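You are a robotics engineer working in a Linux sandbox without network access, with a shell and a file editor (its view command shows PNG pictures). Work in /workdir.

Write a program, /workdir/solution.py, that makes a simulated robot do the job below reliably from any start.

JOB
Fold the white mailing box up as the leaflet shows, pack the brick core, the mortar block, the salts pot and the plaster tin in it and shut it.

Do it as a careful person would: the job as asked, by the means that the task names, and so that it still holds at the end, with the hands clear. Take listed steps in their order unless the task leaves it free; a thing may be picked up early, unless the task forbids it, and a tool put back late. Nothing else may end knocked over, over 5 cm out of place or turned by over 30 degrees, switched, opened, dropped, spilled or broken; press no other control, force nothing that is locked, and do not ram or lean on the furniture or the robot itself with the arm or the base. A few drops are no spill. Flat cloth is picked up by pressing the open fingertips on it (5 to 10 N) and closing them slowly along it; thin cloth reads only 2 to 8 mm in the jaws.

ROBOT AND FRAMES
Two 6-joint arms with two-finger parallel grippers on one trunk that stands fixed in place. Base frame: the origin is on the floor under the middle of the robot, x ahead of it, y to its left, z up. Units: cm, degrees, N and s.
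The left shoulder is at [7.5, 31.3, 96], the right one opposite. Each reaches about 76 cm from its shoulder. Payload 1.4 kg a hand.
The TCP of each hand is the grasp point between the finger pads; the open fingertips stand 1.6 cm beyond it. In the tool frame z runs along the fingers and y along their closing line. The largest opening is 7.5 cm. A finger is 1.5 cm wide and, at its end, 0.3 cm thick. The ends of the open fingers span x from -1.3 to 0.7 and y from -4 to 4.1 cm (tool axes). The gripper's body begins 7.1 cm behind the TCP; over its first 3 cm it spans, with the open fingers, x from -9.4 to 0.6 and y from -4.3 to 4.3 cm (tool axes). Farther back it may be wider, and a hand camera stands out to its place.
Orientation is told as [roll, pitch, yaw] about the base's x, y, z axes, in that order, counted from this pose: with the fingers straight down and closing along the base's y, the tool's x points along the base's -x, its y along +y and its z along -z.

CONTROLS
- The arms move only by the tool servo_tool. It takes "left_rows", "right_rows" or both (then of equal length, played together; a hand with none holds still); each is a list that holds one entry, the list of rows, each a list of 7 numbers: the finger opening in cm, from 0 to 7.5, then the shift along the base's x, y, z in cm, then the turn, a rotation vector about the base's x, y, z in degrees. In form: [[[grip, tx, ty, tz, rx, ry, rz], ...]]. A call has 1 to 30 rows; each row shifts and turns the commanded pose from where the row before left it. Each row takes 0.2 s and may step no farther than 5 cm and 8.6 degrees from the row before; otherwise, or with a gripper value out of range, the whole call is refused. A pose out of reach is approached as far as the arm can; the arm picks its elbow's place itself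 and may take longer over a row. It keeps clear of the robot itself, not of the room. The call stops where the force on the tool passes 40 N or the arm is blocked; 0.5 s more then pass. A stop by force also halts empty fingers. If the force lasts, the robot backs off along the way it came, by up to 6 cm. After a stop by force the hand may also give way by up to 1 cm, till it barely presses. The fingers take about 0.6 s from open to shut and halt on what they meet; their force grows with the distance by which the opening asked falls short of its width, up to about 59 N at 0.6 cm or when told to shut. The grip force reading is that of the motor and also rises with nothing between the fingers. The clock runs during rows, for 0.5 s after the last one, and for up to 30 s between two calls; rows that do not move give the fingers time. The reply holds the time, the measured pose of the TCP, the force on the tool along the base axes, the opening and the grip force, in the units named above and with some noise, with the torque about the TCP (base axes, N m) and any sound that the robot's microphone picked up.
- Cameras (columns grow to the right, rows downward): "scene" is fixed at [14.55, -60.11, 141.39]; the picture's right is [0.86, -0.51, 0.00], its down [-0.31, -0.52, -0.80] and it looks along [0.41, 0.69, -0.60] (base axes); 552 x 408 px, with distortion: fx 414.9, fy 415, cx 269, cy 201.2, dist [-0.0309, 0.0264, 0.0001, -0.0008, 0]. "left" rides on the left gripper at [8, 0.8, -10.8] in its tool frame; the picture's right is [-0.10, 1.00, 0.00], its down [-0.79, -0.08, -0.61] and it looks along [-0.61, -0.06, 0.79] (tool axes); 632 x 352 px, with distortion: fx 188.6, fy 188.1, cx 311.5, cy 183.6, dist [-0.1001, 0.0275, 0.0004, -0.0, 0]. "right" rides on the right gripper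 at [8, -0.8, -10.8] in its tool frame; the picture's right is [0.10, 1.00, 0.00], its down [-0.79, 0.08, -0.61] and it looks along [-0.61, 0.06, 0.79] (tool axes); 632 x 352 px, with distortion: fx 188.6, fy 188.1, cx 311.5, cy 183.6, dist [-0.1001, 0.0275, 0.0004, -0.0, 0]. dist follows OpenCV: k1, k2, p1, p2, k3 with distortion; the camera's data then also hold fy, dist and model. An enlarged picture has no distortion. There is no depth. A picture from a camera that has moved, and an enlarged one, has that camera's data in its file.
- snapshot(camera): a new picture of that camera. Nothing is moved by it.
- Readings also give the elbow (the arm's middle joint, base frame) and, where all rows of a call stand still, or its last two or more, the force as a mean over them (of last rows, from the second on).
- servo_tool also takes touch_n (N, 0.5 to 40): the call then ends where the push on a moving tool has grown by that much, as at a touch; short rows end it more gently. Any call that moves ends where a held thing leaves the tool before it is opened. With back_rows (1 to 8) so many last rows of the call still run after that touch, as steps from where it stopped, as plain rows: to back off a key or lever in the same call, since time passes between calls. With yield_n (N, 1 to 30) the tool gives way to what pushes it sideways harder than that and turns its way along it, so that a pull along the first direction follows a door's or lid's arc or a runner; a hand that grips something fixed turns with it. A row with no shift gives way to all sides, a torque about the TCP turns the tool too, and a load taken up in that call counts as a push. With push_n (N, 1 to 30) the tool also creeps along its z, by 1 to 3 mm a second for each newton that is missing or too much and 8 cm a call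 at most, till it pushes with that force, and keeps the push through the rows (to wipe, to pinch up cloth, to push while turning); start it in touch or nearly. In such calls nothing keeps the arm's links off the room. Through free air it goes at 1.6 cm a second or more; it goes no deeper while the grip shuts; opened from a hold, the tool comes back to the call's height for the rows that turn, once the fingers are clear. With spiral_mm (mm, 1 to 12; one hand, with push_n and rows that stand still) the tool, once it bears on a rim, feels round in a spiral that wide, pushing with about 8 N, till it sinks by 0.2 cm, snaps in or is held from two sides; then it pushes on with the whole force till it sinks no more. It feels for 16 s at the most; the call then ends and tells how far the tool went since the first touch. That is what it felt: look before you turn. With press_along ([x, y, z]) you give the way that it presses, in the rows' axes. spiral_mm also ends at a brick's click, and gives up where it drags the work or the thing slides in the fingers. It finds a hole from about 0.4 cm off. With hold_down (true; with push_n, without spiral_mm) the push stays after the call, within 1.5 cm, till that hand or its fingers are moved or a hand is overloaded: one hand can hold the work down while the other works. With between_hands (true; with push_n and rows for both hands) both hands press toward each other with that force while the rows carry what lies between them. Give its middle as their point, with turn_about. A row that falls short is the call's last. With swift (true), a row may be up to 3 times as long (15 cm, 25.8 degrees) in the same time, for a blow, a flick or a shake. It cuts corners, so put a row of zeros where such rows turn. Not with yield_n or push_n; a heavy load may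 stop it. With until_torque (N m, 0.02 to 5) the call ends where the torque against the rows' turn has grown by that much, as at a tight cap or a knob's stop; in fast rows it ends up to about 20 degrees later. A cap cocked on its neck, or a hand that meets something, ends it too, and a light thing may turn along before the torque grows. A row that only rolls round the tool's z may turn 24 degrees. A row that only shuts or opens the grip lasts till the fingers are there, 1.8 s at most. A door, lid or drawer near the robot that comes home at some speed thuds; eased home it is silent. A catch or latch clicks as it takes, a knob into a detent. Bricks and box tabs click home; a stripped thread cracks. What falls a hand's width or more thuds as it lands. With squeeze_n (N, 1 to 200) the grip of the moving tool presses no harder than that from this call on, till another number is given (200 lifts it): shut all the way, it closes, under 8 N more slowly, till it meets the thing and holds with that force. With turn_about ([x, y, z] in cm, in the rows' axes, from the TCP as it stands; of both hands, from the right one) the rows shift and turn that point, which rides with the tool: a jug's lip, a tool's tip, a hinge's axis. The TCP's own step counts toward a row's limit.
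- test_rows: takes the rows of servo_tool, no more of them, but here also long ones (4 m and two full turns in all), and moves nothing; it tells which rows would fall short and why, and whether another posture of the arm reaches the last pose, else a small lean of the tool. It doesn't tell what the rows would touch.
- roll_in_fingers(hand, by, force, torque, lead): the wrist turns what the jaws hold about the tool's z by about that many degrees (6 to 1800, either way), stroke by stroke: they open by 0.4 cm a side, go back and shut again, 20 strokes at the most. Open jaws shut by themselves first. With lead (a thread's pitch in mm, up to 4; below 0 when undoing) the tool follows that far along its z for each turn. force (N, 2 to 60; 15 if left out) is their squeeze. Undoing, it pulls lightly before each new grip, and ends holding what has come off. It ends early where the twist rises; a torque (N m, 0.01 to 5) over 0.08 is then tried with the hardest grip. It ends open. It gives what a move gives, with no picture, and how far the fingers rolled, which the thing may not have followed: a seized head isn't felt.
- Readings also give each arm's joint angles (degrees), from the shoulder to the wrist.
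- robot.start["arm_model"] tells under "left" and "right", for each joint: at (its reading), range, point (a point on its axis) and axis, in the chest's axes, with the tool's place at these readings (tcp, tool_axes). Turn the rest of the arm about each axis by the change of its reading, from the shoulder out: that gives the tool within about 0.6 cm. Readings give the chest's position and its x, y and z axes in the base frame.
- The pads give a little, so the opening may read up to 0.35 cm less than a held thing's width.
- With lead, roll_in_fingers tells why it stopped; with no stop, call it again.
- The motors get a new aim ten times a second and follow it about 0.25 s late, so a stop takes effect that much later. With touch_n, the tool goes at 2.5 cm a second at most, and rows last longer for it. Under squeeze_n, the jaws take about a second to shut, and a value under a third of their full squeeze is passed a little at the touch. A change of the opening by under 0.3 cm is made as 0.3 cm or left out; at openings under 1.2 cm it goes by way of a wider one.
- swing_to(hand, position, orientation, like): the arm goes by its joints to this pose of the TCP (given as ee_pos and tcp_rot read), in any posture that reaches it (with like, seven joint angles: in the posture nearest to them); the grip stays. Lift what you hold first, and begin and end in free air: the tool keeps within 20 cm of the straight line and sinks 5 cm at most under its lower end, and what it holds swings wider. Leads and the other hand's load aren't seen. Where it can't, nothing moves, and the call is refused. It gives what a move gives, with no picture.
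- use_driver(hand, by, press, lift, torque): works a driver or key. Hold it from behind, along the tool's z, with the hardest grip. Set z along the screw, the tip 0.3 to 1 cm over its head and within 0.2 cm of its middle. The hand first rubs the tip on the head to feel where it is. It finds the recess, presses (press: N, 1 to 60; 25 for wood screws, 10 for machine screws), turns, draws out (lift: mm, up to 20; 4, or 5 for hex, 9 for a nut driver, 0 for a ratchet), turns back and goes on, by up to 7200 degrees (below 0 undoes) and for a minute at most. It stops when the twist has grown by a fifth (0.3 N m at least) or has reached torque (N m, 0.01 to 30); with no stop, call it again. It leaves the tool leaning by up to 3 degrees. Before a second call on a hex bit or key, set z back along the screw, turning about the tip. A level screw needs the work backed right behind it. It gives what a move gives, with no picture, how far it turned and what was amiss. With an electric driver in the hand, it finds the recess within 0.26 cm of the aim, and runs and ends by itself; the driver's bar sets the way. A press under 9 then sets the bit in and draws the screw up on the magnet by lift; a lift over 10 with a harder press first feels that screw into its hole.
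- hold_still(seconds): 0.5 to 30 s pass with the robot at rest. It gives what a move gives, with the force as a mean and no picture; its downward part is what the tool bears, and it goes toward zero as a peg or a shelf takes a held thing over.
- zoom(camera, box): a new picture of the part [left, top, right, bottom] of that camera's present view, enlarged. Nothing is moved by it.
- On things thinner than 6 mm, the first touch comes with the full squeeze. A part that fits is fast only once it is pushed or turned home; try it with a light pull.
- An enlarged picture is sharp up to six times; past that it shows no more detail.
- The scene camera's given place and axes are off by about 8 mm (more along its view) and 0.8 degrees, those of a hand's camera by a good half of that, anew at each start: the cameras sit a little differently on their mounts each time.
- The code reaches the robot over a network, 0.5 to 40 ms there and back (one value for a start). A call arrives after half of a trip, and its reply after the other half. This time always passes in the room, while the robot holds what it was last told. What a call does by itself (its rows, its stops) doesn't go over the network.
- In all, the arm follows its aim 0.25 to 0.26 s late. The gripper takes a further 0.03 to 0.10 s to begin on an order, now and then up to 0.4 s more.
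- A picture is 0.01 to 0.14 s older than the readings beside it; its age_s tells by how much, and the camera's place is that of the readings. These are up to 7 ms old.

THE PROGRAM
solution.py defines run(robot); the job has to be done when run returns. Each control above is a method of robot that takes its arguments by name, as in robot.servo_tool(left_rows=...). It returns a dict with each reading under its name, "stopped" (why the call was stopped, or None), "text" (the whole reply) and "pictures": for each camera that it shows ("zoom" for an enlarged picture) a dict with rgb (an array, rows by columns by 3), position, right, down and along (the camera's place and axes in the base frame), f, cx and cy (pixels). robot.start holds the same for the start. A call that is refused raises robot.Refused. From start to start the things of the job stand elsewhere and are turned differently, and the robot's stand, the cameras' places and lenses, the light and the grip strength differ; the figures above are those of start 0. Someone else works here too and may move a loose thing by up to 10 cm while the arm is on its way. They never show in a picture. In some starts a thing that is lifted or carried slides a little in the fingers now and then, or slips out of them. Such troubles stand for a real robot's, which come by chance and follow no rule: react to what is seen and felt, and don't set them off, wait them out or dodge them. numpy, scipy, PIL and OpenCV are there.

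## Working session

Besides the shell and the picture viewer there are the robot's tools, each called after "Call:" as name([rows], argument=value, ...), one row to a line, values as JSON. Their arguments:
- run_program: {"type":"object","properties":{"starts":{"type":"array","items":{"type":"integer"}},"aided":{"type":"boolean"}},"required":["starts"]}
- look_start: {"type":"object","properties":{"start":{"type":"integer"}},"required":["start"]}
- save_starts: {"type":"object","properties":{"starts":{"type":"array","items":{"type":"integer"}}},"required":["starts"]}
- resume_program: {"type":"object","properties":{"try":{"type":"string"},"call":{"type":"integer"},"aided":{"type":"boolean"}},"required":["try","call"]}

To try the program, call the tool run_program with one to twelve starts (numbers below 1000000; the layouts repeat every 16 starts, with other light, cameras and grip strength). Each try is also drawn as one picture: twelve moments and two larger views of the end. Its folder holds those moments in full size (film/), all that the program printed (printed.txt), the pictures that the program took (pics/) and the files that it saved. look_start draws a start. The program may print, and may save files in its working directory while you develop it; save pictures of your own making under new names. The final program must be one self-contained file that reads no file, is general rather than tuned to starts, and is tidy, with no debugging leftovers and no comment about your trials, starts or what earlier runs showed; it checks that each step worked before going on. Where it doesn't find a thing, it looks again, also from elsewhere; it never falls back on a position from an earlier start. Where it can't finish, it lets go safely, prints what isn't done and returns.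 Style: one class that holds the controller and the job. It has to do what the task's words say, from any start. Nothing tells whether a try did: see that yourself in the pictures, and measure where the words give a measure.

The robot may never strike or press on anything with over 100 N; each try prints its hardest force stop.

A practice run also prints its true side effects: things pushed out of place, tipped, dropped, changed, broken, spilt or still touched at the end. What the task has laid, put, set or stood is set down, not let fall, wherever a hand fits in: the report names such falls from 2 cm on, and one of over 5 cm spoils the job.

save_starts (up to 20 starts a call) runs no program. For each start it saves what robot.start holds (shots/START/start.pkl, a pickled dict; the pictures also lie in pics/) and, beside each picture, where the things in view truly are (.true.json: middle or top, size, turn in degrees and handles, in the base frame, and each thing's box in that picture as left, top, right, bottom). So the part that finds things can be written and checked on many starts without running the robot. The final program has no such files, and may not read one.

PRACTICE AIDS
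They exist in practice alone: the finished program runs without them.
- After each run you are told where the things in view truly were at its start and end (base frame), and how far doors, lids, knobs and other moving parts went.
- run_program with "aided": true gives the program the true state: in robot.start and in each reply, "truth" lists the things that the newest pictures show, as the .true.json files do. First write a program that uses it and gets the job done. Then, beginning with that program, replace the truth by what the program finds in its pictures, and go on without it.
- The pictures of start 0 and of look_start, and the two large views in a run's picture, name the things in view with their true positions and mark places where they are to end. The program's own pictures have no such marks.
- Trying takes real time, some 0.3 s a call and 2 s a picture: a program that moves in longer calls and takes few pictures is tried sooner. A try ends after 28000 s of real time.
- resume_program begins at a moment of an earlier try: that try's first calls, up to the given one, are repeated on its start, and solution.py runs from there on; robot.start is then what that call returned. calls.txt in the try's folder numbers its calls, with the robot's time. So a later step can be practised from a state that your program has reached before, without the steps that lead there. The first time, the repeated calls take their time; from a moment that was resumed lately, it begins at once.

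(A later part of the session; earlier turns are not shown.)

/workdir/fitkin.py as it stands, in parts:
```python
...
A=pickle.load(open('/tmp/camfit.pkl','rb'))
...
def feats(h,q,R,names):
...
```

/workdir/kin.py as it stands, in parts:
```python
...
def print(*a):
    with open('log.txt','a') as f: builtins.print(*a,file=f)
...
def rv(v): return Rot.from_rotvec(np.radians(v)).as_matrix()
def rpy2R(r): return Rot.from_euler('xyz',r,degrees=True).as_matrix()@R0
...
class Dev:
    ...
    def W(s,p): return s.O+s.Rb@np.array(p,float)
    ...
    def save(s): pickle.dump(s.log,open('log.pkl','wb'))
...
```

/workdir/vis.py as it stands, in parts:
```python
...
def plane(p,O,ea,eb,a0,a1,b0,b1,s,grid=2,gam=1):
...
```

```bash
cd /workdir && cat > fo.py <<'EOF'
import pickle,numpy as np,cv2,vis
from PIL import Image
exec(open('fitkin.py').read().split('for names in')[0])
ims=[]
for (s,h),L in A.items():
    names=['off','mount','flex','base']; W=np.array([10,10,10,4,4,4.])
    F=np.array([feats(h,l[0],l[5],names)[0] for l in L]); pr=feats(h,L[0][0],L[0][5],names)[1]; Y=np.array([l[1] for l in L])
    M=(F*W[:,None]).reshape(-1,len(pr)); x=np.linalg.solve(M.T@M+np.diag(1/pr**2),M.T@(Y*W).ravel()); print(s,h,x[6:12],x[12:18],x[:6])
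    out,T,sc=pickle.load(open(f'runs/015_start{s}/cal.pkl','rb')); acc=[]
    for hh,c,r,p in out:
        if p is None: last=r; continue
        if hh!=h or last[h+'_finger_gap']<7: continue
        p={k:(np.array(v) if isinstance(v,list) else v) for k,v in p.items()}; pos=np.array(last[h+'_ee_pos']); R=rpy2R(last[h+'_tcp_rot'])
        Rm=rv(x[9:12]); cm=R.T@(p['position']-pos)
        q=dict(p); q['position']=cm+x[6:9]
        for k in('right','down','along'): q[k]=Rm@R.T@p[k]
        acc.append(vis.plane(q,np.array([.65,0,0]),np.array([0,1.,0]),np.array([0,0,-1.]),-7,7,-3,5,45,grid=0))
    im=np.max(acc,0); im=(255*(im/255.)**.6).astype(np.uint8)
    for sg in(1,-1):
        P=np.array([(3.75,-5),(3.75,1.6),(4.05,1.6),(4.25,0),(4.75,-2),(5.55,-4)])*[sg,-1]
        cv2.polylines(im,[np.int32((P+[7,3])*45)],False,(255,0,0),1)
    ims.append(im); print(cm)
Image.fromarray(np.vstack([np.hstack(ims[i:i+2]) for i in range(0,6,2)])).save('/tmp/a.png')
EOF
python3 fo.py
```

```text
4 left [ 0.16  0.06 -0.25 -0.21  0.3   0.03] [ 0.37 -0.    0.06  0.3  -0.97 -0.02] [-0.71 -0.41  0.25 -0.63  0.66  1.79]
[  7.92   0.75 -10.79]
4 right [ 0.14 -0.3  -0.3  -0.09 -0.1   0.18] [-0.48  0.18 -0.09 -0.22 -0.62  0.01] [ 0.22 -0.16 -0.75 -0.59 -1.82  2.64]
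[  7.91  -0.83 -10.78]
7 left [-0.15  0.06  0.01  0.23  0.53 -0.03] [ 0.52 -0.6   0.03  0.07 -0.92 -0.01] [-0.39  0.46 -0.69  0.62  2.78 -0.14]
[  8.     0.83 -10.8 ]
7 right [ 0.44 -0.04 -0.32 -0.76  0.14 -0.03] [ 0.48  0.12  0.11 -0.19 -0.86  0.01] [ 0.19  0.12  0.66  0.13 -0.63 -1.38]
[  7.91  -0.75 -10.78]
12 left [-0.04  0.25  0.05 -0.31  0.55  0.02] [ 0.48 -0.4   0.13  0.26 -0.84  0.02] [ 0.72  0.13  1.21  0.35 -1.36  3.91]
[  8.04   0.73 -10.81]
12 right [-0.38 -0.08  0.06  0.18  0.13  0.05] [-0.82 -0.36 -0.08 -0.31 -0.48  0.  ] [ 0.1  -0.43  0.53 -2.52  0.95  0.61]
[  8.03  -0.83 -10.81]
```

View /tmp/a.png

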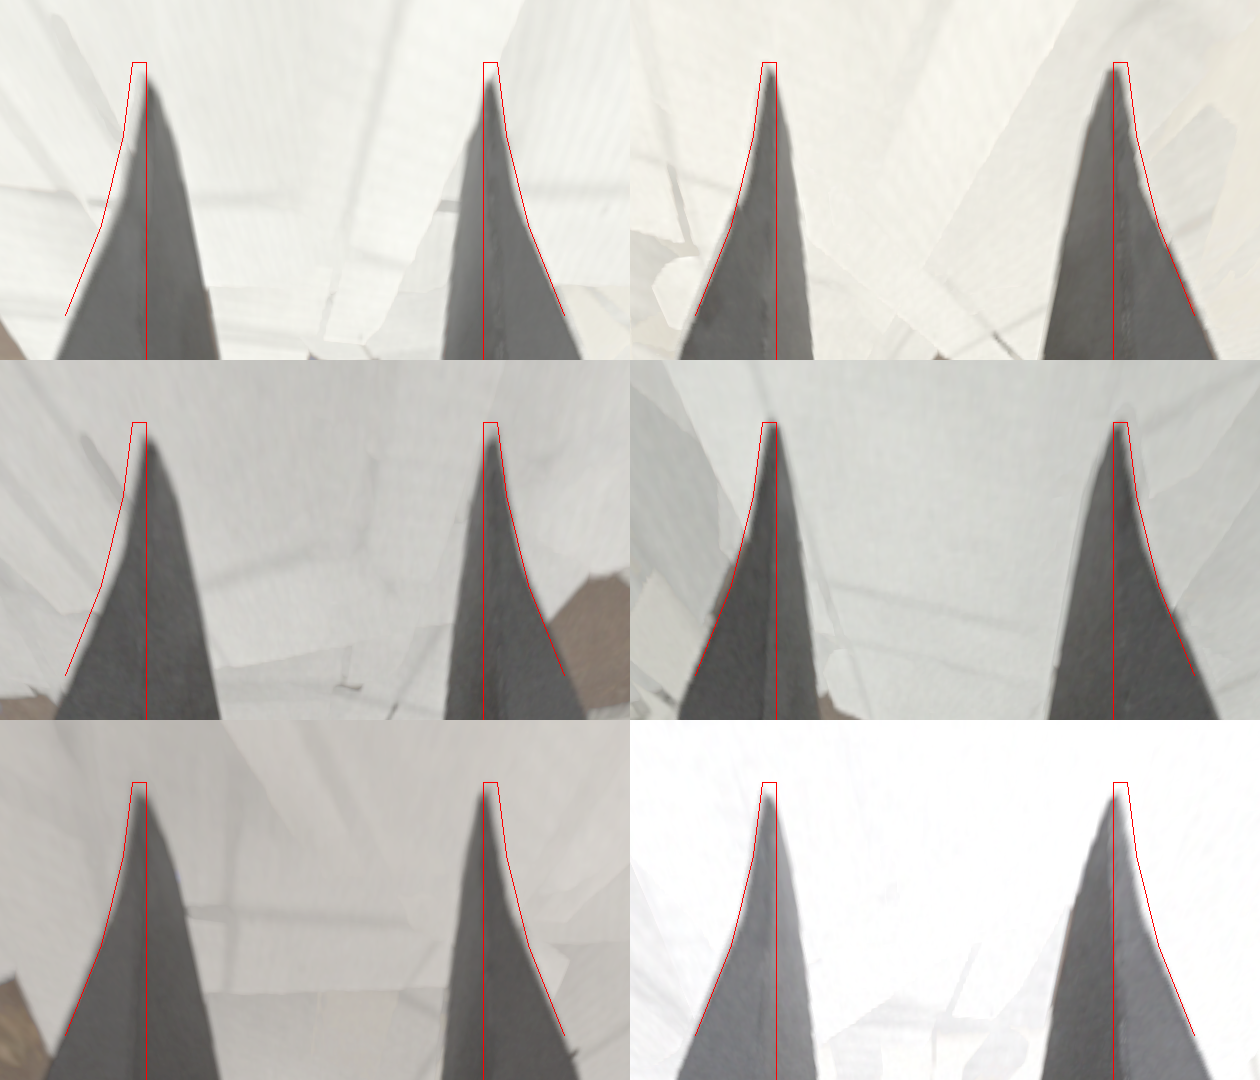

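```bash
cd /workdir && ls && wc -l *.py
```

```text
exp.py
fake.py
fc2.py
fc3.py
fitcam.py
fitcol.py
fitkin.py
fo.py
fr.py
kin.py
lay.py
mont.py
ov.py
pics
runs
shots
solution.py
start0
vis.py
wr.py
   16 exp.py
   22 fake.py
   19 fc2.py
   17 fc3.py
   46 fitcam.py
   51 fitcol.py
   38 fitkin.py
   23 fo.py
   23 fr.py
  138 kin.py
   17 lay.py
   14 mont.py
   24 ov.py
  154 solution.py
   38 vis.py
   17 wr.py
  657 total
```

```bash
cd /workdir && cat kin.py && cat exp.py
```

```text
import numpy as np, pickle, os, builtins
def print(*a):
    with open('log.txt','a') as f: builtins.print(*a,file=f)
def variant():
    return int(os.getcwd().split('start')[-1].split('_')[0])//16
if 'runs' not in os.getcwd(): print=builtins.print
from scipy.spatial.transform import Rotation as Rot
R0=np.diag([-1.,1,-1])
def rv(v): return Rot.from_rotvec(np.radians(v)).as_matrix()
def rpy2R(r): return Rot.from_euler('xyz',r,degrees=True).as_matrix()@R0
def R2rpy(R): return Rot.from_matrix(R@R0).as_euler('xyz',degrees=True)
def logR(R): return np.degrees(Rot.from_matrix(R).as_rotvec())
def unit(v): v=np.asarray(v,float); return v/np.linalg.norm(v)
BASE={'left':np.array([6.,30,96]),'right':np.array([6.,-30,96])}
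L1,L2,L3,L4,OFF=26.4,25.23,7.37,16.65,4.4
QLO=np.array([-148,-88,2,-88,-88,-118.]);QHI=np.array([148,118,175,88,88,118.])
def fk(h,q,full=False):
    a=np.radians(q); r=np.array([np.cos(a[0]),np.sin(a[0]),0]); t=np.array([-r[1],r[0],0]); Z=np.array([0,0,1.])
    S=BASE[h]+2*r; E=S+L1*(np.sin(a[1])*r+np.cos(a[1])*Z); e=np.radians(103.77)-a[1]-a[2]
    W=E+L2*(np.cos(e)*r+np.sin(e)*Z); f=np.pi-a[1]-a[2]-a[3]
    d=np.sin(f)*r-np.cos(f)*Z; n=np.cos(f)*r+np.sin(f)*Z; C=W+L3*d
    z=np.cos(a[4])*d+np.sin(a[4])*t; y0=np.cross(z,-n)
    x=np.cos(a[5])*-n+np.sin(a[5])*y0
    R=np.column_stack([x,np.cross(z,x),z]); p=C+L4*z+OFF*x
    return (p,R,[S,E,W,C],[Z,t,t,t,n,z]) if full else (p,R)
def ik(h,p,R):
    x,z=R[:,0],R[:,2]; C=np.asarray(p)-L4*z-OFF*x-BASE[h]
    a0=np.arctan2(C[1],C[0]); r=np.array([np.cos(a0),np.sin(a0),0]); t=np.array([-r[1],r[0],0]); Z=np.array([0,0,1.])
    f=np.arctan2(z@r,-z[2]); b=np.arcsin(np.clip(z@t,-1,1))
    n=np.cos(f)*r+np.sin(f)*Z; roll=np.arctan2(x@np.cross(z,-n),x@-n)
    wr=C@r-2-L3*np.sin(f); wz=C[2]+L3*np.cos(f); D=np.hypot(wr,wz)
    over=D-(L1+L2); D=min(D,L1+L2-1e-6)
    a1=np.arctan2(wr,wz)-np.arccos(np.clip((L1*L1+D*D-L2*L2)/(2*L1*D),-1,1))
    e=np.arctan2(wz-L1*np.cos(a1),wr-L1*np.sin(a1)); a2=np.radians(103.77)-a1-e
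    q=np.degrees([a0,a1,a2,np.pi-f-a1-a2,b,roll])
    return q,min(np.min(q-QLO),np.min(QHI-q),-over*8)
def tool(z,x):
    z=unit(z); x=unit(np.array(x,float)-np.dot(x,z)*z); return np.column_stack([x,np.cross(z,x),z])
def tr(r):
    T=r.get('truth') or []
    if isinstance(T,dict): T=T['things']
    return {t['name'].replace('white mailing box ',''):t for t in T}
TIP=np.array([0,0,1.6])
class Dev:
    def __init__(s,robot):
        s.r=robot; s.last=robot.start; s.log=[]; s.n=0
        s.cmd={h:(np.array(s.last[h+'_ee_pos'],float),rpy2R(s.last[h+'_tcp_rot'])) for h in('left','right')}
        s.grip={h:min(7.5,s.last[h+'_finger_gap']) for h in('left','right')}
        s.sc=robot.start['pictures'].get('scene') or robot.snapshot(camera='scene')['pictures']['scene']
    def setbox(s,c,yaw): s.Rb=rv([0,0,yaw]); s.O=np.array([c[0],c[1],74.0])
    def W(s,p): return s.O+s.Rb@np.array(p,float)
    def B(s,p): return s.Rb.T@(np.array(p,float)-s.O)
    def pos(s,h): return np.array(s.last[h+'_ee_pos'])
    def rot(s,h): return rpy2R(s.last[h+'_tcp_rot'])
    def tip(s,h): return s.B(s.pos(h)+s.rot(h)@TIP)
    def path(s,h,pts,R=None,g=None,step=3,ang=7,n=None,quiet=False,**k):
        "pts: fingertip points in the box frame; R in the box frame"
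        rows=[]
        for i,p in enumerate(pts):
            p0,Ra=s.cmd[h]; Ri=R[i] if isinstance(R,list) else R
            Rn=Ra if Ri is None else s.Rb@Ri
            t0=p0+Ra@TIP; t1=t0 if p is None else s.W(p); w=logR(Rn@Ra.T)
            m=max(n,int(np.ceil(np.linalg.norm(w)/8.4))) if n else int(max(1,np.ceil(np.linalg.norm(t1-t0)/step),np.ceil(np.linalg.norm(w)/ang)))
            gi=g[i] if isinstance(g,list) else g
            if gi is not None: s.grip[h]=gi
            for j in range(1,m+1):
                Rj=rv(w*j/m)@Ra; pj=t0+(t1-t0)*j/m-Rj@TIP
                q,mg=ik(h,pj,Rj)
                if mg<0: print('  !! IK',h,np.round(s.B(pj),1),np.round(q),round(mg,1))
                rows.append([s.grip[h],*(pj-s.cmd[h][0]),*(w/m)]); s.cmd[h]=(pj,Rj)
        for i in range(0,len(rows),30):
            s.last=s.r.servo_tool(**{h+'_rows':[rows[i:i+30]]},**k)
            s.log.append((h,dict(s.cmd),{a:b for a,b in s.last.items() if a not in('pictures','truth')}))
        if not quiet: s.show(h)
    def show(s,h):
        L=s.last; f=lambda v,n=2:' '.join(f'{a:.{n}f}' for a in v)
        print(h[0],L['clock'],'cmd',f(s.B(s.cmd[h][0]+s.cmd[h][1]@TIP)),'| tip',f(s.tip(h)),'| dR',f(logR(s.rot(h)@s.cmd[h][1].T),1),'| F',f(s.Rb.T@L[h+'_wrist_force'],1),'| g',L[h+'_finger_gap'],L['stopped'] or '',*[l[-90:] for l in L['text'].split('\n') if 'reach' in l or 'sound' in l or 'heard' in l],s.ang(L))
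    def go(s,h,p=None,R=None,g=None,**k): s.path(h,[p],R,g,**k)
    def ang(s,r):
        T=tr(r); b=T.get('white mailing box')
        o=' '.join(''.join(w[0] for w in k.split())+f"={t['now']:.0f}" for k,t in T.items() if 'now' in t and abs(t['now'])>0.6)
        if b: o=f"box {np.round(s.B(b['centre']),1)} {b['yaw']} {b['tilt']} "+o
        return '>> '+o
    def shot(s,X,w=70,cam='scene'):
        from PIL import Image
        if cam=='scene':
            p=s.sc; d=s.W(X)-p['position']; z=d@p['along']; c=np.array([p['cx']+p['f']*(d@p['right'])/z,p['cy']+p['f']*(d@p['down'])/z])
            r=s.r.zoom(camera='scene',box=[int(max(0,c[0]-w)),int(max(0,c[1]-w*.74)),int(min(552,c[0]+w)),int(min(408,c[1]+w*.74))]); im=r['pictures']['zoom']['rgb']
        else: r=s.r.snapshot(camera=cam); im=r['pictures'][cam]['rgb']
        Image.fromarray(im).save(f's{s.n:02d}.png'); print('  shot',s.n,s.ang(r)); s.n+=1
    def save(s): pickle.dump(s.log,open('log.pkl','wb'))
def jac(h,q,tip=np.zeros(3)):
    p,R,(S,E,W,C),ax=fk(h,q,True); p=p+R@tip
    ax=[ax[0],ax[1],ax[2],ax[3],ax[4],ax[5]]
    J=np.zeros((6,6))
    for j,(o,a) in enumerate(zip([BASE[h],S,E,W,C,C],ax)):
        J[:3,j]=np.cross(a,p-o)/100; J[3:,j]=a
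    return J
KJ=np.array([80,80,80,10,10,10.])
class Dev2(Dev):
    def __init__(s,robot):
        super().__init__(robot)
        s.st={h:dict(p=s.cmd[h][0].copy(),R=s.cmd[h][1].copy(),g=s.grip[h],F=np.zeros(3),at=np.array([0,0,0.])) for h in('left','right')}
    def pt(s,at,g): return np.array([at[0],at[1]*g/2,1.6+at[2]])
    def plan(s,h,ways):
        rows=[]; c=s.st[h]
        for w in ways:
            at=np.array(w.get('at',c['at']),float); g1=w.get('g',c['g']); g0=c['g']
            Ra=c['R']; t0=c['p']+Ra@s.pt(at,g0); F0=c['F']
            R1=s.Rb@w['R'] if 'R' in w else Ra
            t1=s.W(w['p']) if 'p' in w else t0
            F1=s.Rb@np.array(w['F'],float) if 'F' in w else F0
            rot=logR(R1@Ra.T)
            m=int(max(w.get('n',1),np.ceil(np.linalg.norm(t1-t0)/w.get('step',3)),np.ceil(np.linalg.norm(rot)/6),np.ceil(np.linalg.norm(F1-F0)/4)))
            for j in range(1,m+1):
                a=j/m; R=rv(rot*a)@Ra; g=g0+(g1-g0)*a; F=F0+(F1-F0)*a; p=t0+(t1-t0)*a-R@s.pt(at,g)
                q,mg=ik(h,p,R); qc=q+np.degrees(jac(h,q,s.pt(at,g))[:3].T@F/KJ); pc,Rc=fk(h,qc)
                mg=min(mg,np.min(qc-QLO),np.min(QHI-qc),qc[2]-14)
                if mg<0: print('  !! IK',h,np.round(s.B(p),1),np.round(qc),round(mg,1))
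                d=pc-s.cmd[h][0]; r=logR(Rc@s.cmd[h][1].T); k=int(np.ceil(max(np.linalg.norm(d)/4.9,np.linalg.norm(r)/8.5,1e-3)))
                rows+=[[float(np.clip(w.get('gc',g),0,7.5)),*(d/k),*(r/k)]]*k; s.cmd[h]=(pc,Rc)
            c.update(p=p,R=R,g=g1,F=F1,at=at); s.grip[h]=rows[-1][0]
        return rows
    def mv(s,left=None,right=None,tag='',**k):
        R={h:s.plan(h,w if isinstance(w,list) else [w]) for h,w in(('left',left),('right',right)) if w is not None}
        n=max(map(len,R.values()))
        for h in R: R[h]+=[[s.grip[h],0,0,0,0,0,0]]*(n-len(R[h]))
        for i in range(0,n,30):
            s.last=s.r.servo_tool(**{h+'_rows':[R[h][i:i+30]] for h in R},**k)
            s.log.append((list(R),dict(s.cmd),{a:b for a,b in s.last.items() if a not in('pictures','truth')}))
        for h in R: s.show(h,tag)
    def show(s,h,tag=''):
        L=s.last; f=lambda v,n=1:' '.join(f'{a:.{n}f}' for a in v); c=s.st[h]
        t=s.B(s.pos(h)+s.rot(h)@s.pt(c['at'],L[h+'_finger_gap'])); want=s.B(c['p']+c['R']@s.pt(c['at'],c['g']))
        print(tag,h[0],L['clock'],'want',f(want),'is',f(t,2),'dR',f(s.Rb.T@logR(s.rot(h)@c['R'].T),0),'Fz',L[h+'_wrist_force'][2],'g',L[h+'_finger_gap'],L['stopped'] or '',*[l[-90:] for l in L['text'].split('\n') if 'reach' in l or 'sound' in l or 'heard' in l or 'click' in l],s.ang(L))
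    def rebox(s):
        b=tr(s.last).get('white mailing box')
        if b: s.setbox(b['centre'],b['yaw'])
def run(robot):
    rng=np.random.default_rng(1); D=Dev2(robot); D.rebox(); out=[]; T0=tr(robot.start)['white mailing box']
    def go(h,p,R,g=7.5):
        D.mv(**{h:dict(p=D.B(p),R=D.Rb.T@R,g=g,at=[0,0,-1.6])}); out.append((h,D.cmd[h],{a:b for a,b in D.last.items() if a not in('pictures','truth')},None))
    for h,sg in(('left',1),('right',-1)): go(h,[30,sg*36,97],R0)
    for h,sg in(('left',1),('right',-1)):
        n=0
        while n<14:
            p=np.array([D.O[0]+rng.uniform(-10,4),D.O[1]+sg*rng.uniform(-4,14),rng.uniform(81,90)])
            a=rng.uniform(0,2*np.pi); t=np.radians(35*np.sqrt(rng.uniform())); z=np.array([np.sin(t)*np.cos(a),np.sin(t)*np.sin(a),-np.cos(t)])
            b=rng.uniform(0,2*np.pi); R=tool(z,[np.cos(b),np.sin(b),0]); q,m=ik(h,p,R)
            if m<8 or q[2]<22 or abs(q[5])>100 or p[0]<32 or abs(q[5]-ik(h,*D.cmd[h])[0][5])>120: continue
            n+=1; go(h,p,R,[7.5,0,3][n%3]); r=robot.snapshot(camera=h); out.append((h,D.cmd[h],{a:b for a,b in r.items() if a not in('pictures','truth')},r['pictures'][h]))
            for k in range(2): go(h,p+rng.normal(size=3)*[1,1,.8],R,[7.5,0,3][n%3])
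        go(h,[30,sg*36,97],R0)
    pickle.dump((out,T0,robot.snapshot(camera='scene')['pictures']['scene']),open('cal.pkl','wb'))
```

View /workdir/start0/pics/000_scene.png

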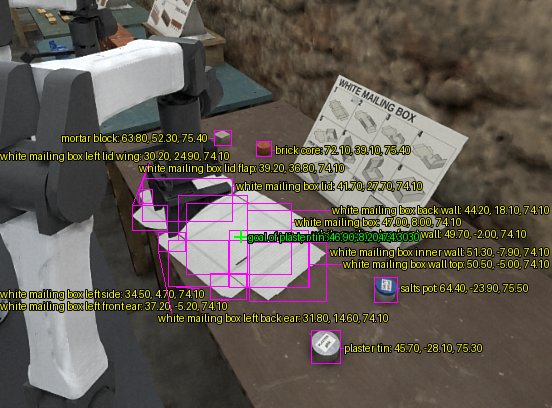

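```bash
cd /workdir && for f in vis.py ov.py fitcam.py fitkin.py fake.py lay.py mont.py; do echo "#### $f"; cat $f; done; ls runs | tail -30
```

```text
#### vis.py
import numpy as np, cv2, pickle, json
def project(p,X):
    d=np.asarray(X,float)-p['position']; z=d@np.asarray(p['along']); x=d@np.asarray(p['right'])/z; y=d@np.asarray(p['down'])/z
    if 'dist' in p:
        k1,k2,p1,p2,k3=p['dist']; r2=x*x+y*y; s=1+k1*r2+k2*r2*r2+k3*r2**3
        x,y=x*s+2*p1*x*y+p2*(r2+2*x*x), y*s+p1*(r2+2*y*y)+2*p2*x*y
    uv=np.stack([p['cx']+p['f']*x,p['cy']+p.get('fy',p['f'])*y],-1)
    uv[z<=0]=-1e4
    return uv
def top(p,x0,x1,y0,y1,s,z=74.0):
    xs=np.arange(x1,x0,-1/s); ys=np.arange(y1,y0,-1/s)
    X=np.stack([xs[:,None]+0*ys[None],0*xs[:,None]+ys[None],np.full((len(xs),len(ys)),z)],-1)
    uv=project(p,X).astype(np.float32)
    return cv2.remap(p['rgb'],uv[...,0],uv[...,1],cv2.INTER_LINEAR)
def truth(s):
    T={}
    for c in ['scene','left','right']:
        for t in json.load(open(f'/workdir/shots/{s}/pics/000_{c}.true.json'))['things']: T[t['name']]=t
    return T
def start(s): return pickle.load(open(f'/workdir/shots/{s}/start.pkl','rb'))
def loadpic(f):
    from PIL import Image
    p=json.load(open(f+'.json'))
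    for k in('position','right','down','along','dist'):
        if k in p: p[k]=np.array(p[k],float)
    p['rgb']=np.array(Image.open(f+'.png').convert('RGB')); return p
def plane(p,O,ea,eb,a0,a1,b0,b1,s,grid=2,gam=1):
    A=np.arange(a0,a1,1/s);B=np.arange(b0,b1,1/s)
    X=O+A[None,:,None]*ea+B[:,None,None]*eb
    uv=project(p,X).astype(np.float32)
    im=cv2.remap(p['rgb'],uv[...,0],uv[...,1],cv2.INTER_LINEAR)
    im=(255*(im/255.)**gam).astype(np.uint8)
    if grid:
      for a in range(int(a0),int(a1)):
        if a%grid==0: cv2.line(im,(int((a-a0)*s),0),(int((a-a0)*s),4000),(0,255,0) if a else (255,0,0),1); cv2.putText(im,str(a),(int((a-a0)*s),12),0,.4,(255,255,0))
      for b in range(int(b0),int(b1)):
        if b%grid==0: cv2.line(im,(0,int((b-b0)*s)),(4000,int((b-b0)*s)),(0,255,0) if b else (255,0,0),1); cv2.putText(im,str(b),(0,int((b-b0)*s)),0,.4,(255,255,0))
    return im
#### ov.py
import pickle,numpy as np,cv2,vis
from kin import *
from PIL import Image
H=[(0,-19.1),(3.85,-19.1),(4.1,-19.4),(7.1,-19.4),(7.35,-19.1),(9.55,-19.1),(9.85,-13.3),(10.25,-13.3),(10.25,-7.6),(10.5,-7.6),(10.5,-13.3),(14.4,-13.3),(15.4,-11.3),(15.4,-7.4),(15.62,-7.4),(15.62,7.3),(15.42,7.3),(15.42,11.3),(14.45,13.3),(10.5,13.3),(10.5,7.3),(10.15,7.3),(10.15,13.1),(9.75,13.15),(9.75,13.8),(10.6,14),(11.5,14.55),(12.5,15.65),(13.5,17.15),(14.35,18.95),(14.35,25.05),(9.8,26.85),(9.8,27.5),(9.2,27.55),(8.05,32.25),(0,32.25)]
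O=np.array(H+[(-a,b) for a,b in H[::-1]])
def dense(O,st=.4):
    P=[];T=[]
    for a,b in zip(O[:-1],O[1:]):
        n=int(np.linalg.norm(b-a)/st)
        for k in range(n): P.append(a+(b-a)*(k+.5)/n); T.append(unit(b-a))
    return np.array(P),np.array(T)
if __name__=='__main__':
  ims=[]
  for s in(4,12):
    out,T,sc=pickle.load(open(f'runs/015_start{s}/cal.pkl','rb'))
    pics=[o[3] for o in out if o[3] is not None]
    for p in pics[1::9]:
        p={k:(np.array(v) if isinstance(v,list) else v) for k,v in p.items()}
        P,_=dense(O); X=np.c_[P,np.full(len(P),.28)]@rv([0,0,T['yaw']]).T+[*T['centre'][:2],74]
        im=p['rgb'].copy()
        for x,y in vis.project(p,X):
            if 0<=x<632 and 0<=y<352: im[int(y),int(x)]=(255,0,0); 
        ims.append(im)
  Image.fromarray(np.vstack([np.hstack(ims[i:i+2]) for i in range(0,6,2)])).save('/tmp/a.png')
#### fitcam.py
import pickle,numpy as np,cv2,vis,sys
from kin import *
from ov import O,dense
from scipy.ndimage import map_coordinates
np.set_printoptions(linewidth=200,suppress=True,precision=2)
P2,T2=dense(O,.3)
def handmask(p,pos,R,g):
    m=np.zeros(p['rgb'].shape[:2],np.uint8)
    for sg in(1,-1):
        V=[(x,sg*(g/2+y),z) for x,y,z in((.7,0,1.7),(-.7,0,1.7),(.7,.4,1.7),(-.7,.4,1.7),(.8,0,-7),(.8,2.7,-6),(-6,0,-4),(-6,2.5,-4))]
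        cv2.fillConvexPoly(m,cv2.convexHull(np.int32(vis.project(p,np.array(V)@R.T+pos))),1)
    V=[(x,y,z) for x in(.8,-9) for y in(-5.3,5.3) for z in(-6,-10)]
    cv2.fillConvexPoly(m,cv2.convexHull(np.int32(vis.project(p,np.array(V)@R.T+pos))),1)
    return cv2.dilate(m,np.ones((13,13),np.uint8))
def fit(p,X,Tn,mask,piv):
    G=cv2.GaussianBlur(np.log(p['rgb'].astype(np.float32).min(2)+20),(0,0),.8); Hh,W=G.shape
    def mv(x,X): return (X-piv)@rv(x[3:]).T+piv+x[:3]
    def pr(x,X):
        Y=mv(x,X); uv=vis.project(p,Y); d=Y-p['position']; uv[d@p['along']<.42*np.linalg.norm(d,axis=1)]=-1e4; return uv
    x=np.zeros(6)
    for rg in(30,30,22,22,15,15,10,7,5,3,3,3):
        uv=pr(x,X); t=pr(x,X+.05*Tn)-uv; t/=np.linalg.norm(t,axis=1)[:,None]+1e-9; n=np.c_[-t[:,1],t[:,0]]
        s=np.arange(-rg,rg+.1,.5); S=uv[:,None]+s[None,:,None]*n[:,None]
        val=map_coordinates(G,[S[...,1],S[...,0]],order=1,cval=np.nan); bad=map_coordinates(mask,[S[...,1],S[...,0]],order=0,cval=1)
        g=(val[:,:-2]-val[:,2:]); g[(bad[:,:-2]+bad[:,2:])>0]=0; g=np.nan_to_num(g)
        k=(g*np.exp(-.5*(s[1:-1]/rg)**2)).argmax(1); i=np.arange(len(k)); ok=(g[i,k]>.06)&(k>0)&(k<g.shape[1]-1); k=np.clip(k,1,g.shape[1]-2)
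        a,b,c=g[i,k-1],g[i,k],g[i,k+1]; d=s[k+1]+.25*(a-c)/(a-2*b+c-1e-9); d=np.clip(d,-rg,rg)
        J=np.stack([((pr(x+1e-3*np.eye(6)[j],X)-uv)*n).sum(1)/1e-3 for j in range(6)],1)[ok]; d=d[ok]; dx=np.zeros(6)
        for _ in range(6):
            w=1/(1+((d-J@dx)/(rg/5))**2); Pm=np.diag([1,1,1,.05,.05,.05])*rg**2/10; A=J.T@(J*w[:,None])+Pm; dx=np.linalg.solve(A,J.T@(w*d)-Pm@x)
        x=x+dx
    return x,ok.sum(),np.median(np.abs(d)),np.sqrt(np.diag(np.linalg.inv(A)))
if __name__=='__main__':
  ALL={}
  for s in(4,7,12):
    out,T,sc=pickle.load(open(f'runs/015_start{s}/cal.pkl','rb'))
    Rb=rv([0,0,T['yaw']]); X=np.c_[P2,np.full(len(P2),.28)]@Rb.T+[*T['centre'][:2],74]; Tn=np.c_[T2,np.zeros(len(T2))]@Rb.T
    for h,c,r,p in out:
        if p is None: last=r; continue
        r=last
        p={k:(np.array(v) if isinstance(v,list) else v) for k,v in p.items()}; pos=np.array(r[h+'_ee_pos']); R=rpy2R(r[h+'_tcp_rot'])
        x,n,md,sd=fit(p,X,Tn,handmask(p,pos,R,r[h+'_finger_gap']),pos)
        Rt=rv(x[3:]).T; e=np.r_[-Rt@x[:3],-x[3:]]; q=ik(h,pos,R)[0]
        ALL.setdefault((s,h),[]).append((q,e,n,md,sd,R))
        if s==12: print(s,h[0],n,round(md,2),'base',e,'tool',np.r_[R.T@e[:3],R.T@e[3:]],'sd',sd[:3].max().round(2))
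  pickle.dump(ALL,open('/tmp/camfit.pkl','wb'))
#### fitkin.py
import pickle,numpy as np
from kin import *
from scipy.optimize import least_squares
np.set_printoptions(linewidth=220,suppress=True,precision=2)
A=pickle.load(open('/tmp/camfit.pkl','rb'))
def J6(h,q):
    J=jac(h,q); J[:3]*=100*np.pi/180; return J
def cross(v): return np.array([[0,-v[2],v[1]],[v[2],0,-v[0]],[-v[1],v[0],0]])
def feats(h,q,R,names):
    p,R,(S,E,W,C),ax=fk(h,q,True); J=J6(h,q); F=[];pr=[]
    k=np.pi/180
    if 'off' in names: F.append(J); pr+=[3]*6
    if 'mount' in names:
        c=R@[8,0,-10.8]; F.append(np.block([[R,cross(c)@R*k],[0*R,R]])); pr+=[.4]*3+[.5]*3
    if 'base' in names: F.append(np.block([[np.eye(3),-cross(p-BASE[h])*k],[0*R,np.eye(3)]])); pr+=[.5]*3+[.5]*3
    if 'bt' in names: F.append(np.eye(6)[:,:3]); pr+=[2]*3
    if 'yaw' in names: F.append(np.r_[np.cross([0,0,k],p-[40,0,0]),0,0,1][:,None]); pr+=[.3]
    if 'tt' in names: F.append(np.vstack([R,0*R])); pr+=[1]*3
    if 'flex' in names:
        tq=[sum(m*np.cross(c-o,[0,0,-1])@ax[1] for m,c in ms)/10 for o,ms in((S,[(1.4,(S+E)/2),(1,(E+W)/2),(.8,C),(.7,(C+p)/2)]),(E,[(1,(E+W)/2),(.8,C),(.7,(C+p)/2)]),(W,[(.8,C),(.7,(C+p)/2)]))]
        t5=.7*np.cross((p-C)/2,[0,0,-1])@ax[4]/10
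        F.append(J[:,1:5]*np.r_[tq,t5]); pr+=[.5,.5,2,2]
    if 'sign' in names:
        t5=np.cross((p-C),[0,0,-1])@ax[4]; t4=np.cross((p-W),[0,0,-1])@ax[3]
        F.append(J[:,3:5]*np.tanh(np.r_[t4,t5]/3)); pr+=[1,1]
    if 'gain' in names: F.append(J*(q-[0,40,60,60,0,0])/57); pr+=[1]*6
    if 'harm' in names: F.append(J*np.sin(2*q*k)); F.append(J*np.cos(2*q*k)); pr+=[.7]*12
    if 'tool' in names: F.append(np.block([[R,0*R],[0*R,R]])); pr+=[.5]*3+[3]*3
    return np.hstack(F),np.array(pr)
for names in (['off','mount','bt'],['off','mount','bt','flex','yaw'],['off','mount','bt','flex','yaw','sign','gain']):
    print(names)
    for (s,h),L in A.items():
        L=[l for l in L if l[3]<.4 and l[2]>150]; W=np.array([10,10,10,4,4,4.])
        F=np.array([feats(h,l[0],l[5],names)[0] for l in L]); pr=feats(h,L[0][0],L[0][5],names)[1]; Y=np.array([l[1] for l in L])
        def sol(m):
            M=(F[m]*W[:,None]).reshape(-1,len(pr)); return np.linalg.solve(M.T@M+np.diag(1/pr**2),M.T@(Y[m]*W).ravel())
        loo=np.array([Y[i]-F[i]@sol(np.arange(len(L))!=i) for i in range(len(L))]); x=sol(np.ones(len(L),bool))
        print('  ',s,h[0],len(L),np.sqrt((loo**2).mean(0)),x[[0,1,2,3,4,5,12,13,14,16,17,18,19]] if len(names)==5 else '')
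#### fake.py
# offline stand-in: kinematics only
import sys,pickle,numpy as np,importlib.util,json
sp=importlib.util.spec_from_file_location('sol','/workdir/solution.py'); S=importlib.util.module_from_spec(sp); sp.loader.exec_module(S)
import vis
class Fake:
    def __init__(s,n):
        s.start=vis.start(n%16); s.start['truth']=list(vis.truth(n%16).values()); s.cur=dict(s.start); s.t=0
        s.P={h:[np.array(s.start[h+'_ee_pos'],float),S.rpy2R(s.start[h+'_tcp_rot']),7.5] for h in('left','right')}
    def rep(s):
        d=dict(s.start); d.update(text='',stopped=None,clock=round(s.t,1))
        for h,(p,R,g) in s.P.items(): d[h+'_ee_pos']=list(p); d[h+'_tcp_rot']=list(S.R2rpy(R)); d[h+'_finger_gap']=g; d[h+'_joint angles']=list(np.insert(S.ik(h,p,R)[0],2,0))
        return d
    def servo_tool(s,**k):
        for h in s.P:
            for r in k.get(h+'_rows',[[]])[0]:
                s.P[h][0]=s.P[h][0]+r[1:4]; s.P[h][1]=S.rv(r[4:])@s.P[h][1]; s.P[h][2]=r[0]
        s.t+=.5+.2*max(len(k.get(h+'_rows',[[]])[0]) for h in s.P); return s.rep()
    def hold_still(s,seconds): s.t+=seconds; return s.rep()
    def zoom(s,**k): d=s.rep(); d['pictures']={'zoom':s.start['pictures']['scene']}; return d
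    def snapshot(s,**k): return s.rep()
n=int(sys.argv[1]); S.variant=lambda:n//16
import os; os.chdir('/tmp'); S.run(Fake(n))
#### lay.py
import numpy as np,cv2,vis
from PIL import Image
H=[(0,-19.1),(3.85,-19.1),(4.1,-19.4),(7.1,-19.4),(7.35,-19.1),(9.55,-19.1),(9.85,-13.3),(10.25,-13.3),(10.25,-7.6),(10.5,-7.6),(10.5,-13.3),(14.4,-13.3),(15.4,-11.3),(15.4,-7.4),(15.62,-7.4),(15.62,7.3),(15.42,7.3),(15.42,11.3),(14.45,13.3),(10.5,13.3),(10.5,7.3),(10.15,7.3),(10.15,13.1),(9.75,13.15),(9.75,13.8),(10.6,14),(11.5,14.55),(12.5,15.65),(13.5,17.15),(14.35,18.95),(14.35,25.05),(9.8,26.85),(9.8,27.5),(9.2,27.55),(8.05,32.25),(0,32.25)]
O=np.array(H+[(-a,b) for a,b in H[::-1]])
ims=[];S=3
for s in range(16):
    T=vis.truth(s);st=vis.start(s)
    im=vis.top(st['pictures']['scene'],5,90,-55,60,S).copy()
    b=T['white mailing box'];a=np.radians(b['yaw']);R=np.array([[np.cos(a),-np.sin(a)],[np.sin(a),np.cos(a)]])
    P=O@R.T+b['centre'][:2]; px=lambda P:np.int32(np.stack([(60-P[...,1])*S,(90-P[...,0])*S],-1))
    cv2.polylines(im,[px(P)],True,(0,255,0),1)
    for n in('brick core','mortar block','salts pot','plaster tin'):
        if n in T: cv2.circle(im,tuple(int(v) for v in px(np.array(T[n]['centre'][:2]))),7,(255,0,0),1)
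    for x in(20,40,60): cv2.line(im,(0,(90-x)*S),(12,(90-x)*S),(255,255,0),1)
    cv2.putText(im,f"{s}: {b['centre'][0]:.0f},{b['centre'][1]:.0f} {b['yaw']:.0f}",(2,14),0,.5,(255,255,0),1)
    ims.append(im)
Image.fromarray(np.vstack([np.hstack(ims[i:i+4]) for i in range(0,16,4)])).save('/tmp/a.png')
#### mont.py
import sys,numpy as np
from PIL import Image, ImageDraw
def mont(files,out,cols=3,scale=1.0,label=True):
    ims=[Image.open(f).convert('RGB') for f in files]
    ims=[i.resize((int(i.width*scale),int(i.height*scale)),Image.LANCZOS) for i in ims]
    W=max(i.width for i in ims);H=max(i.height for i in ims)
    rows=(len(ims)+cols-1)//cols
    m=Image.new('RGB',(W*min(cols,len(ims)),H*rows))
    for j,i in enumerate(ims):
        if label: ImageDraw.Draw(i).text((2,2),files[j].split('/')[-1],fill=(255,255,0))
        m.paste(i,(j%cols*W,j//cols*H))
    m.save(out)
if __name__=='__main__':
    mont(sys.argv[4:],sys.argv[1],int(sys.argv[2]),float(sys.argv[3]))
002_start8
003_start8
004_start8
005_start8
006_start24
006_start40
006_start8
007_start24
007_start40
007_start8
008_start24
008_start40
008_start8
009_start24
009_start40
009_start8
010_start24
010_start40
010_start8
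011_start24
011_start8
012_start24
012_start8
013_start24
013_start8
014_start24
014_start8
015_start12
015_start4
015_start7
```

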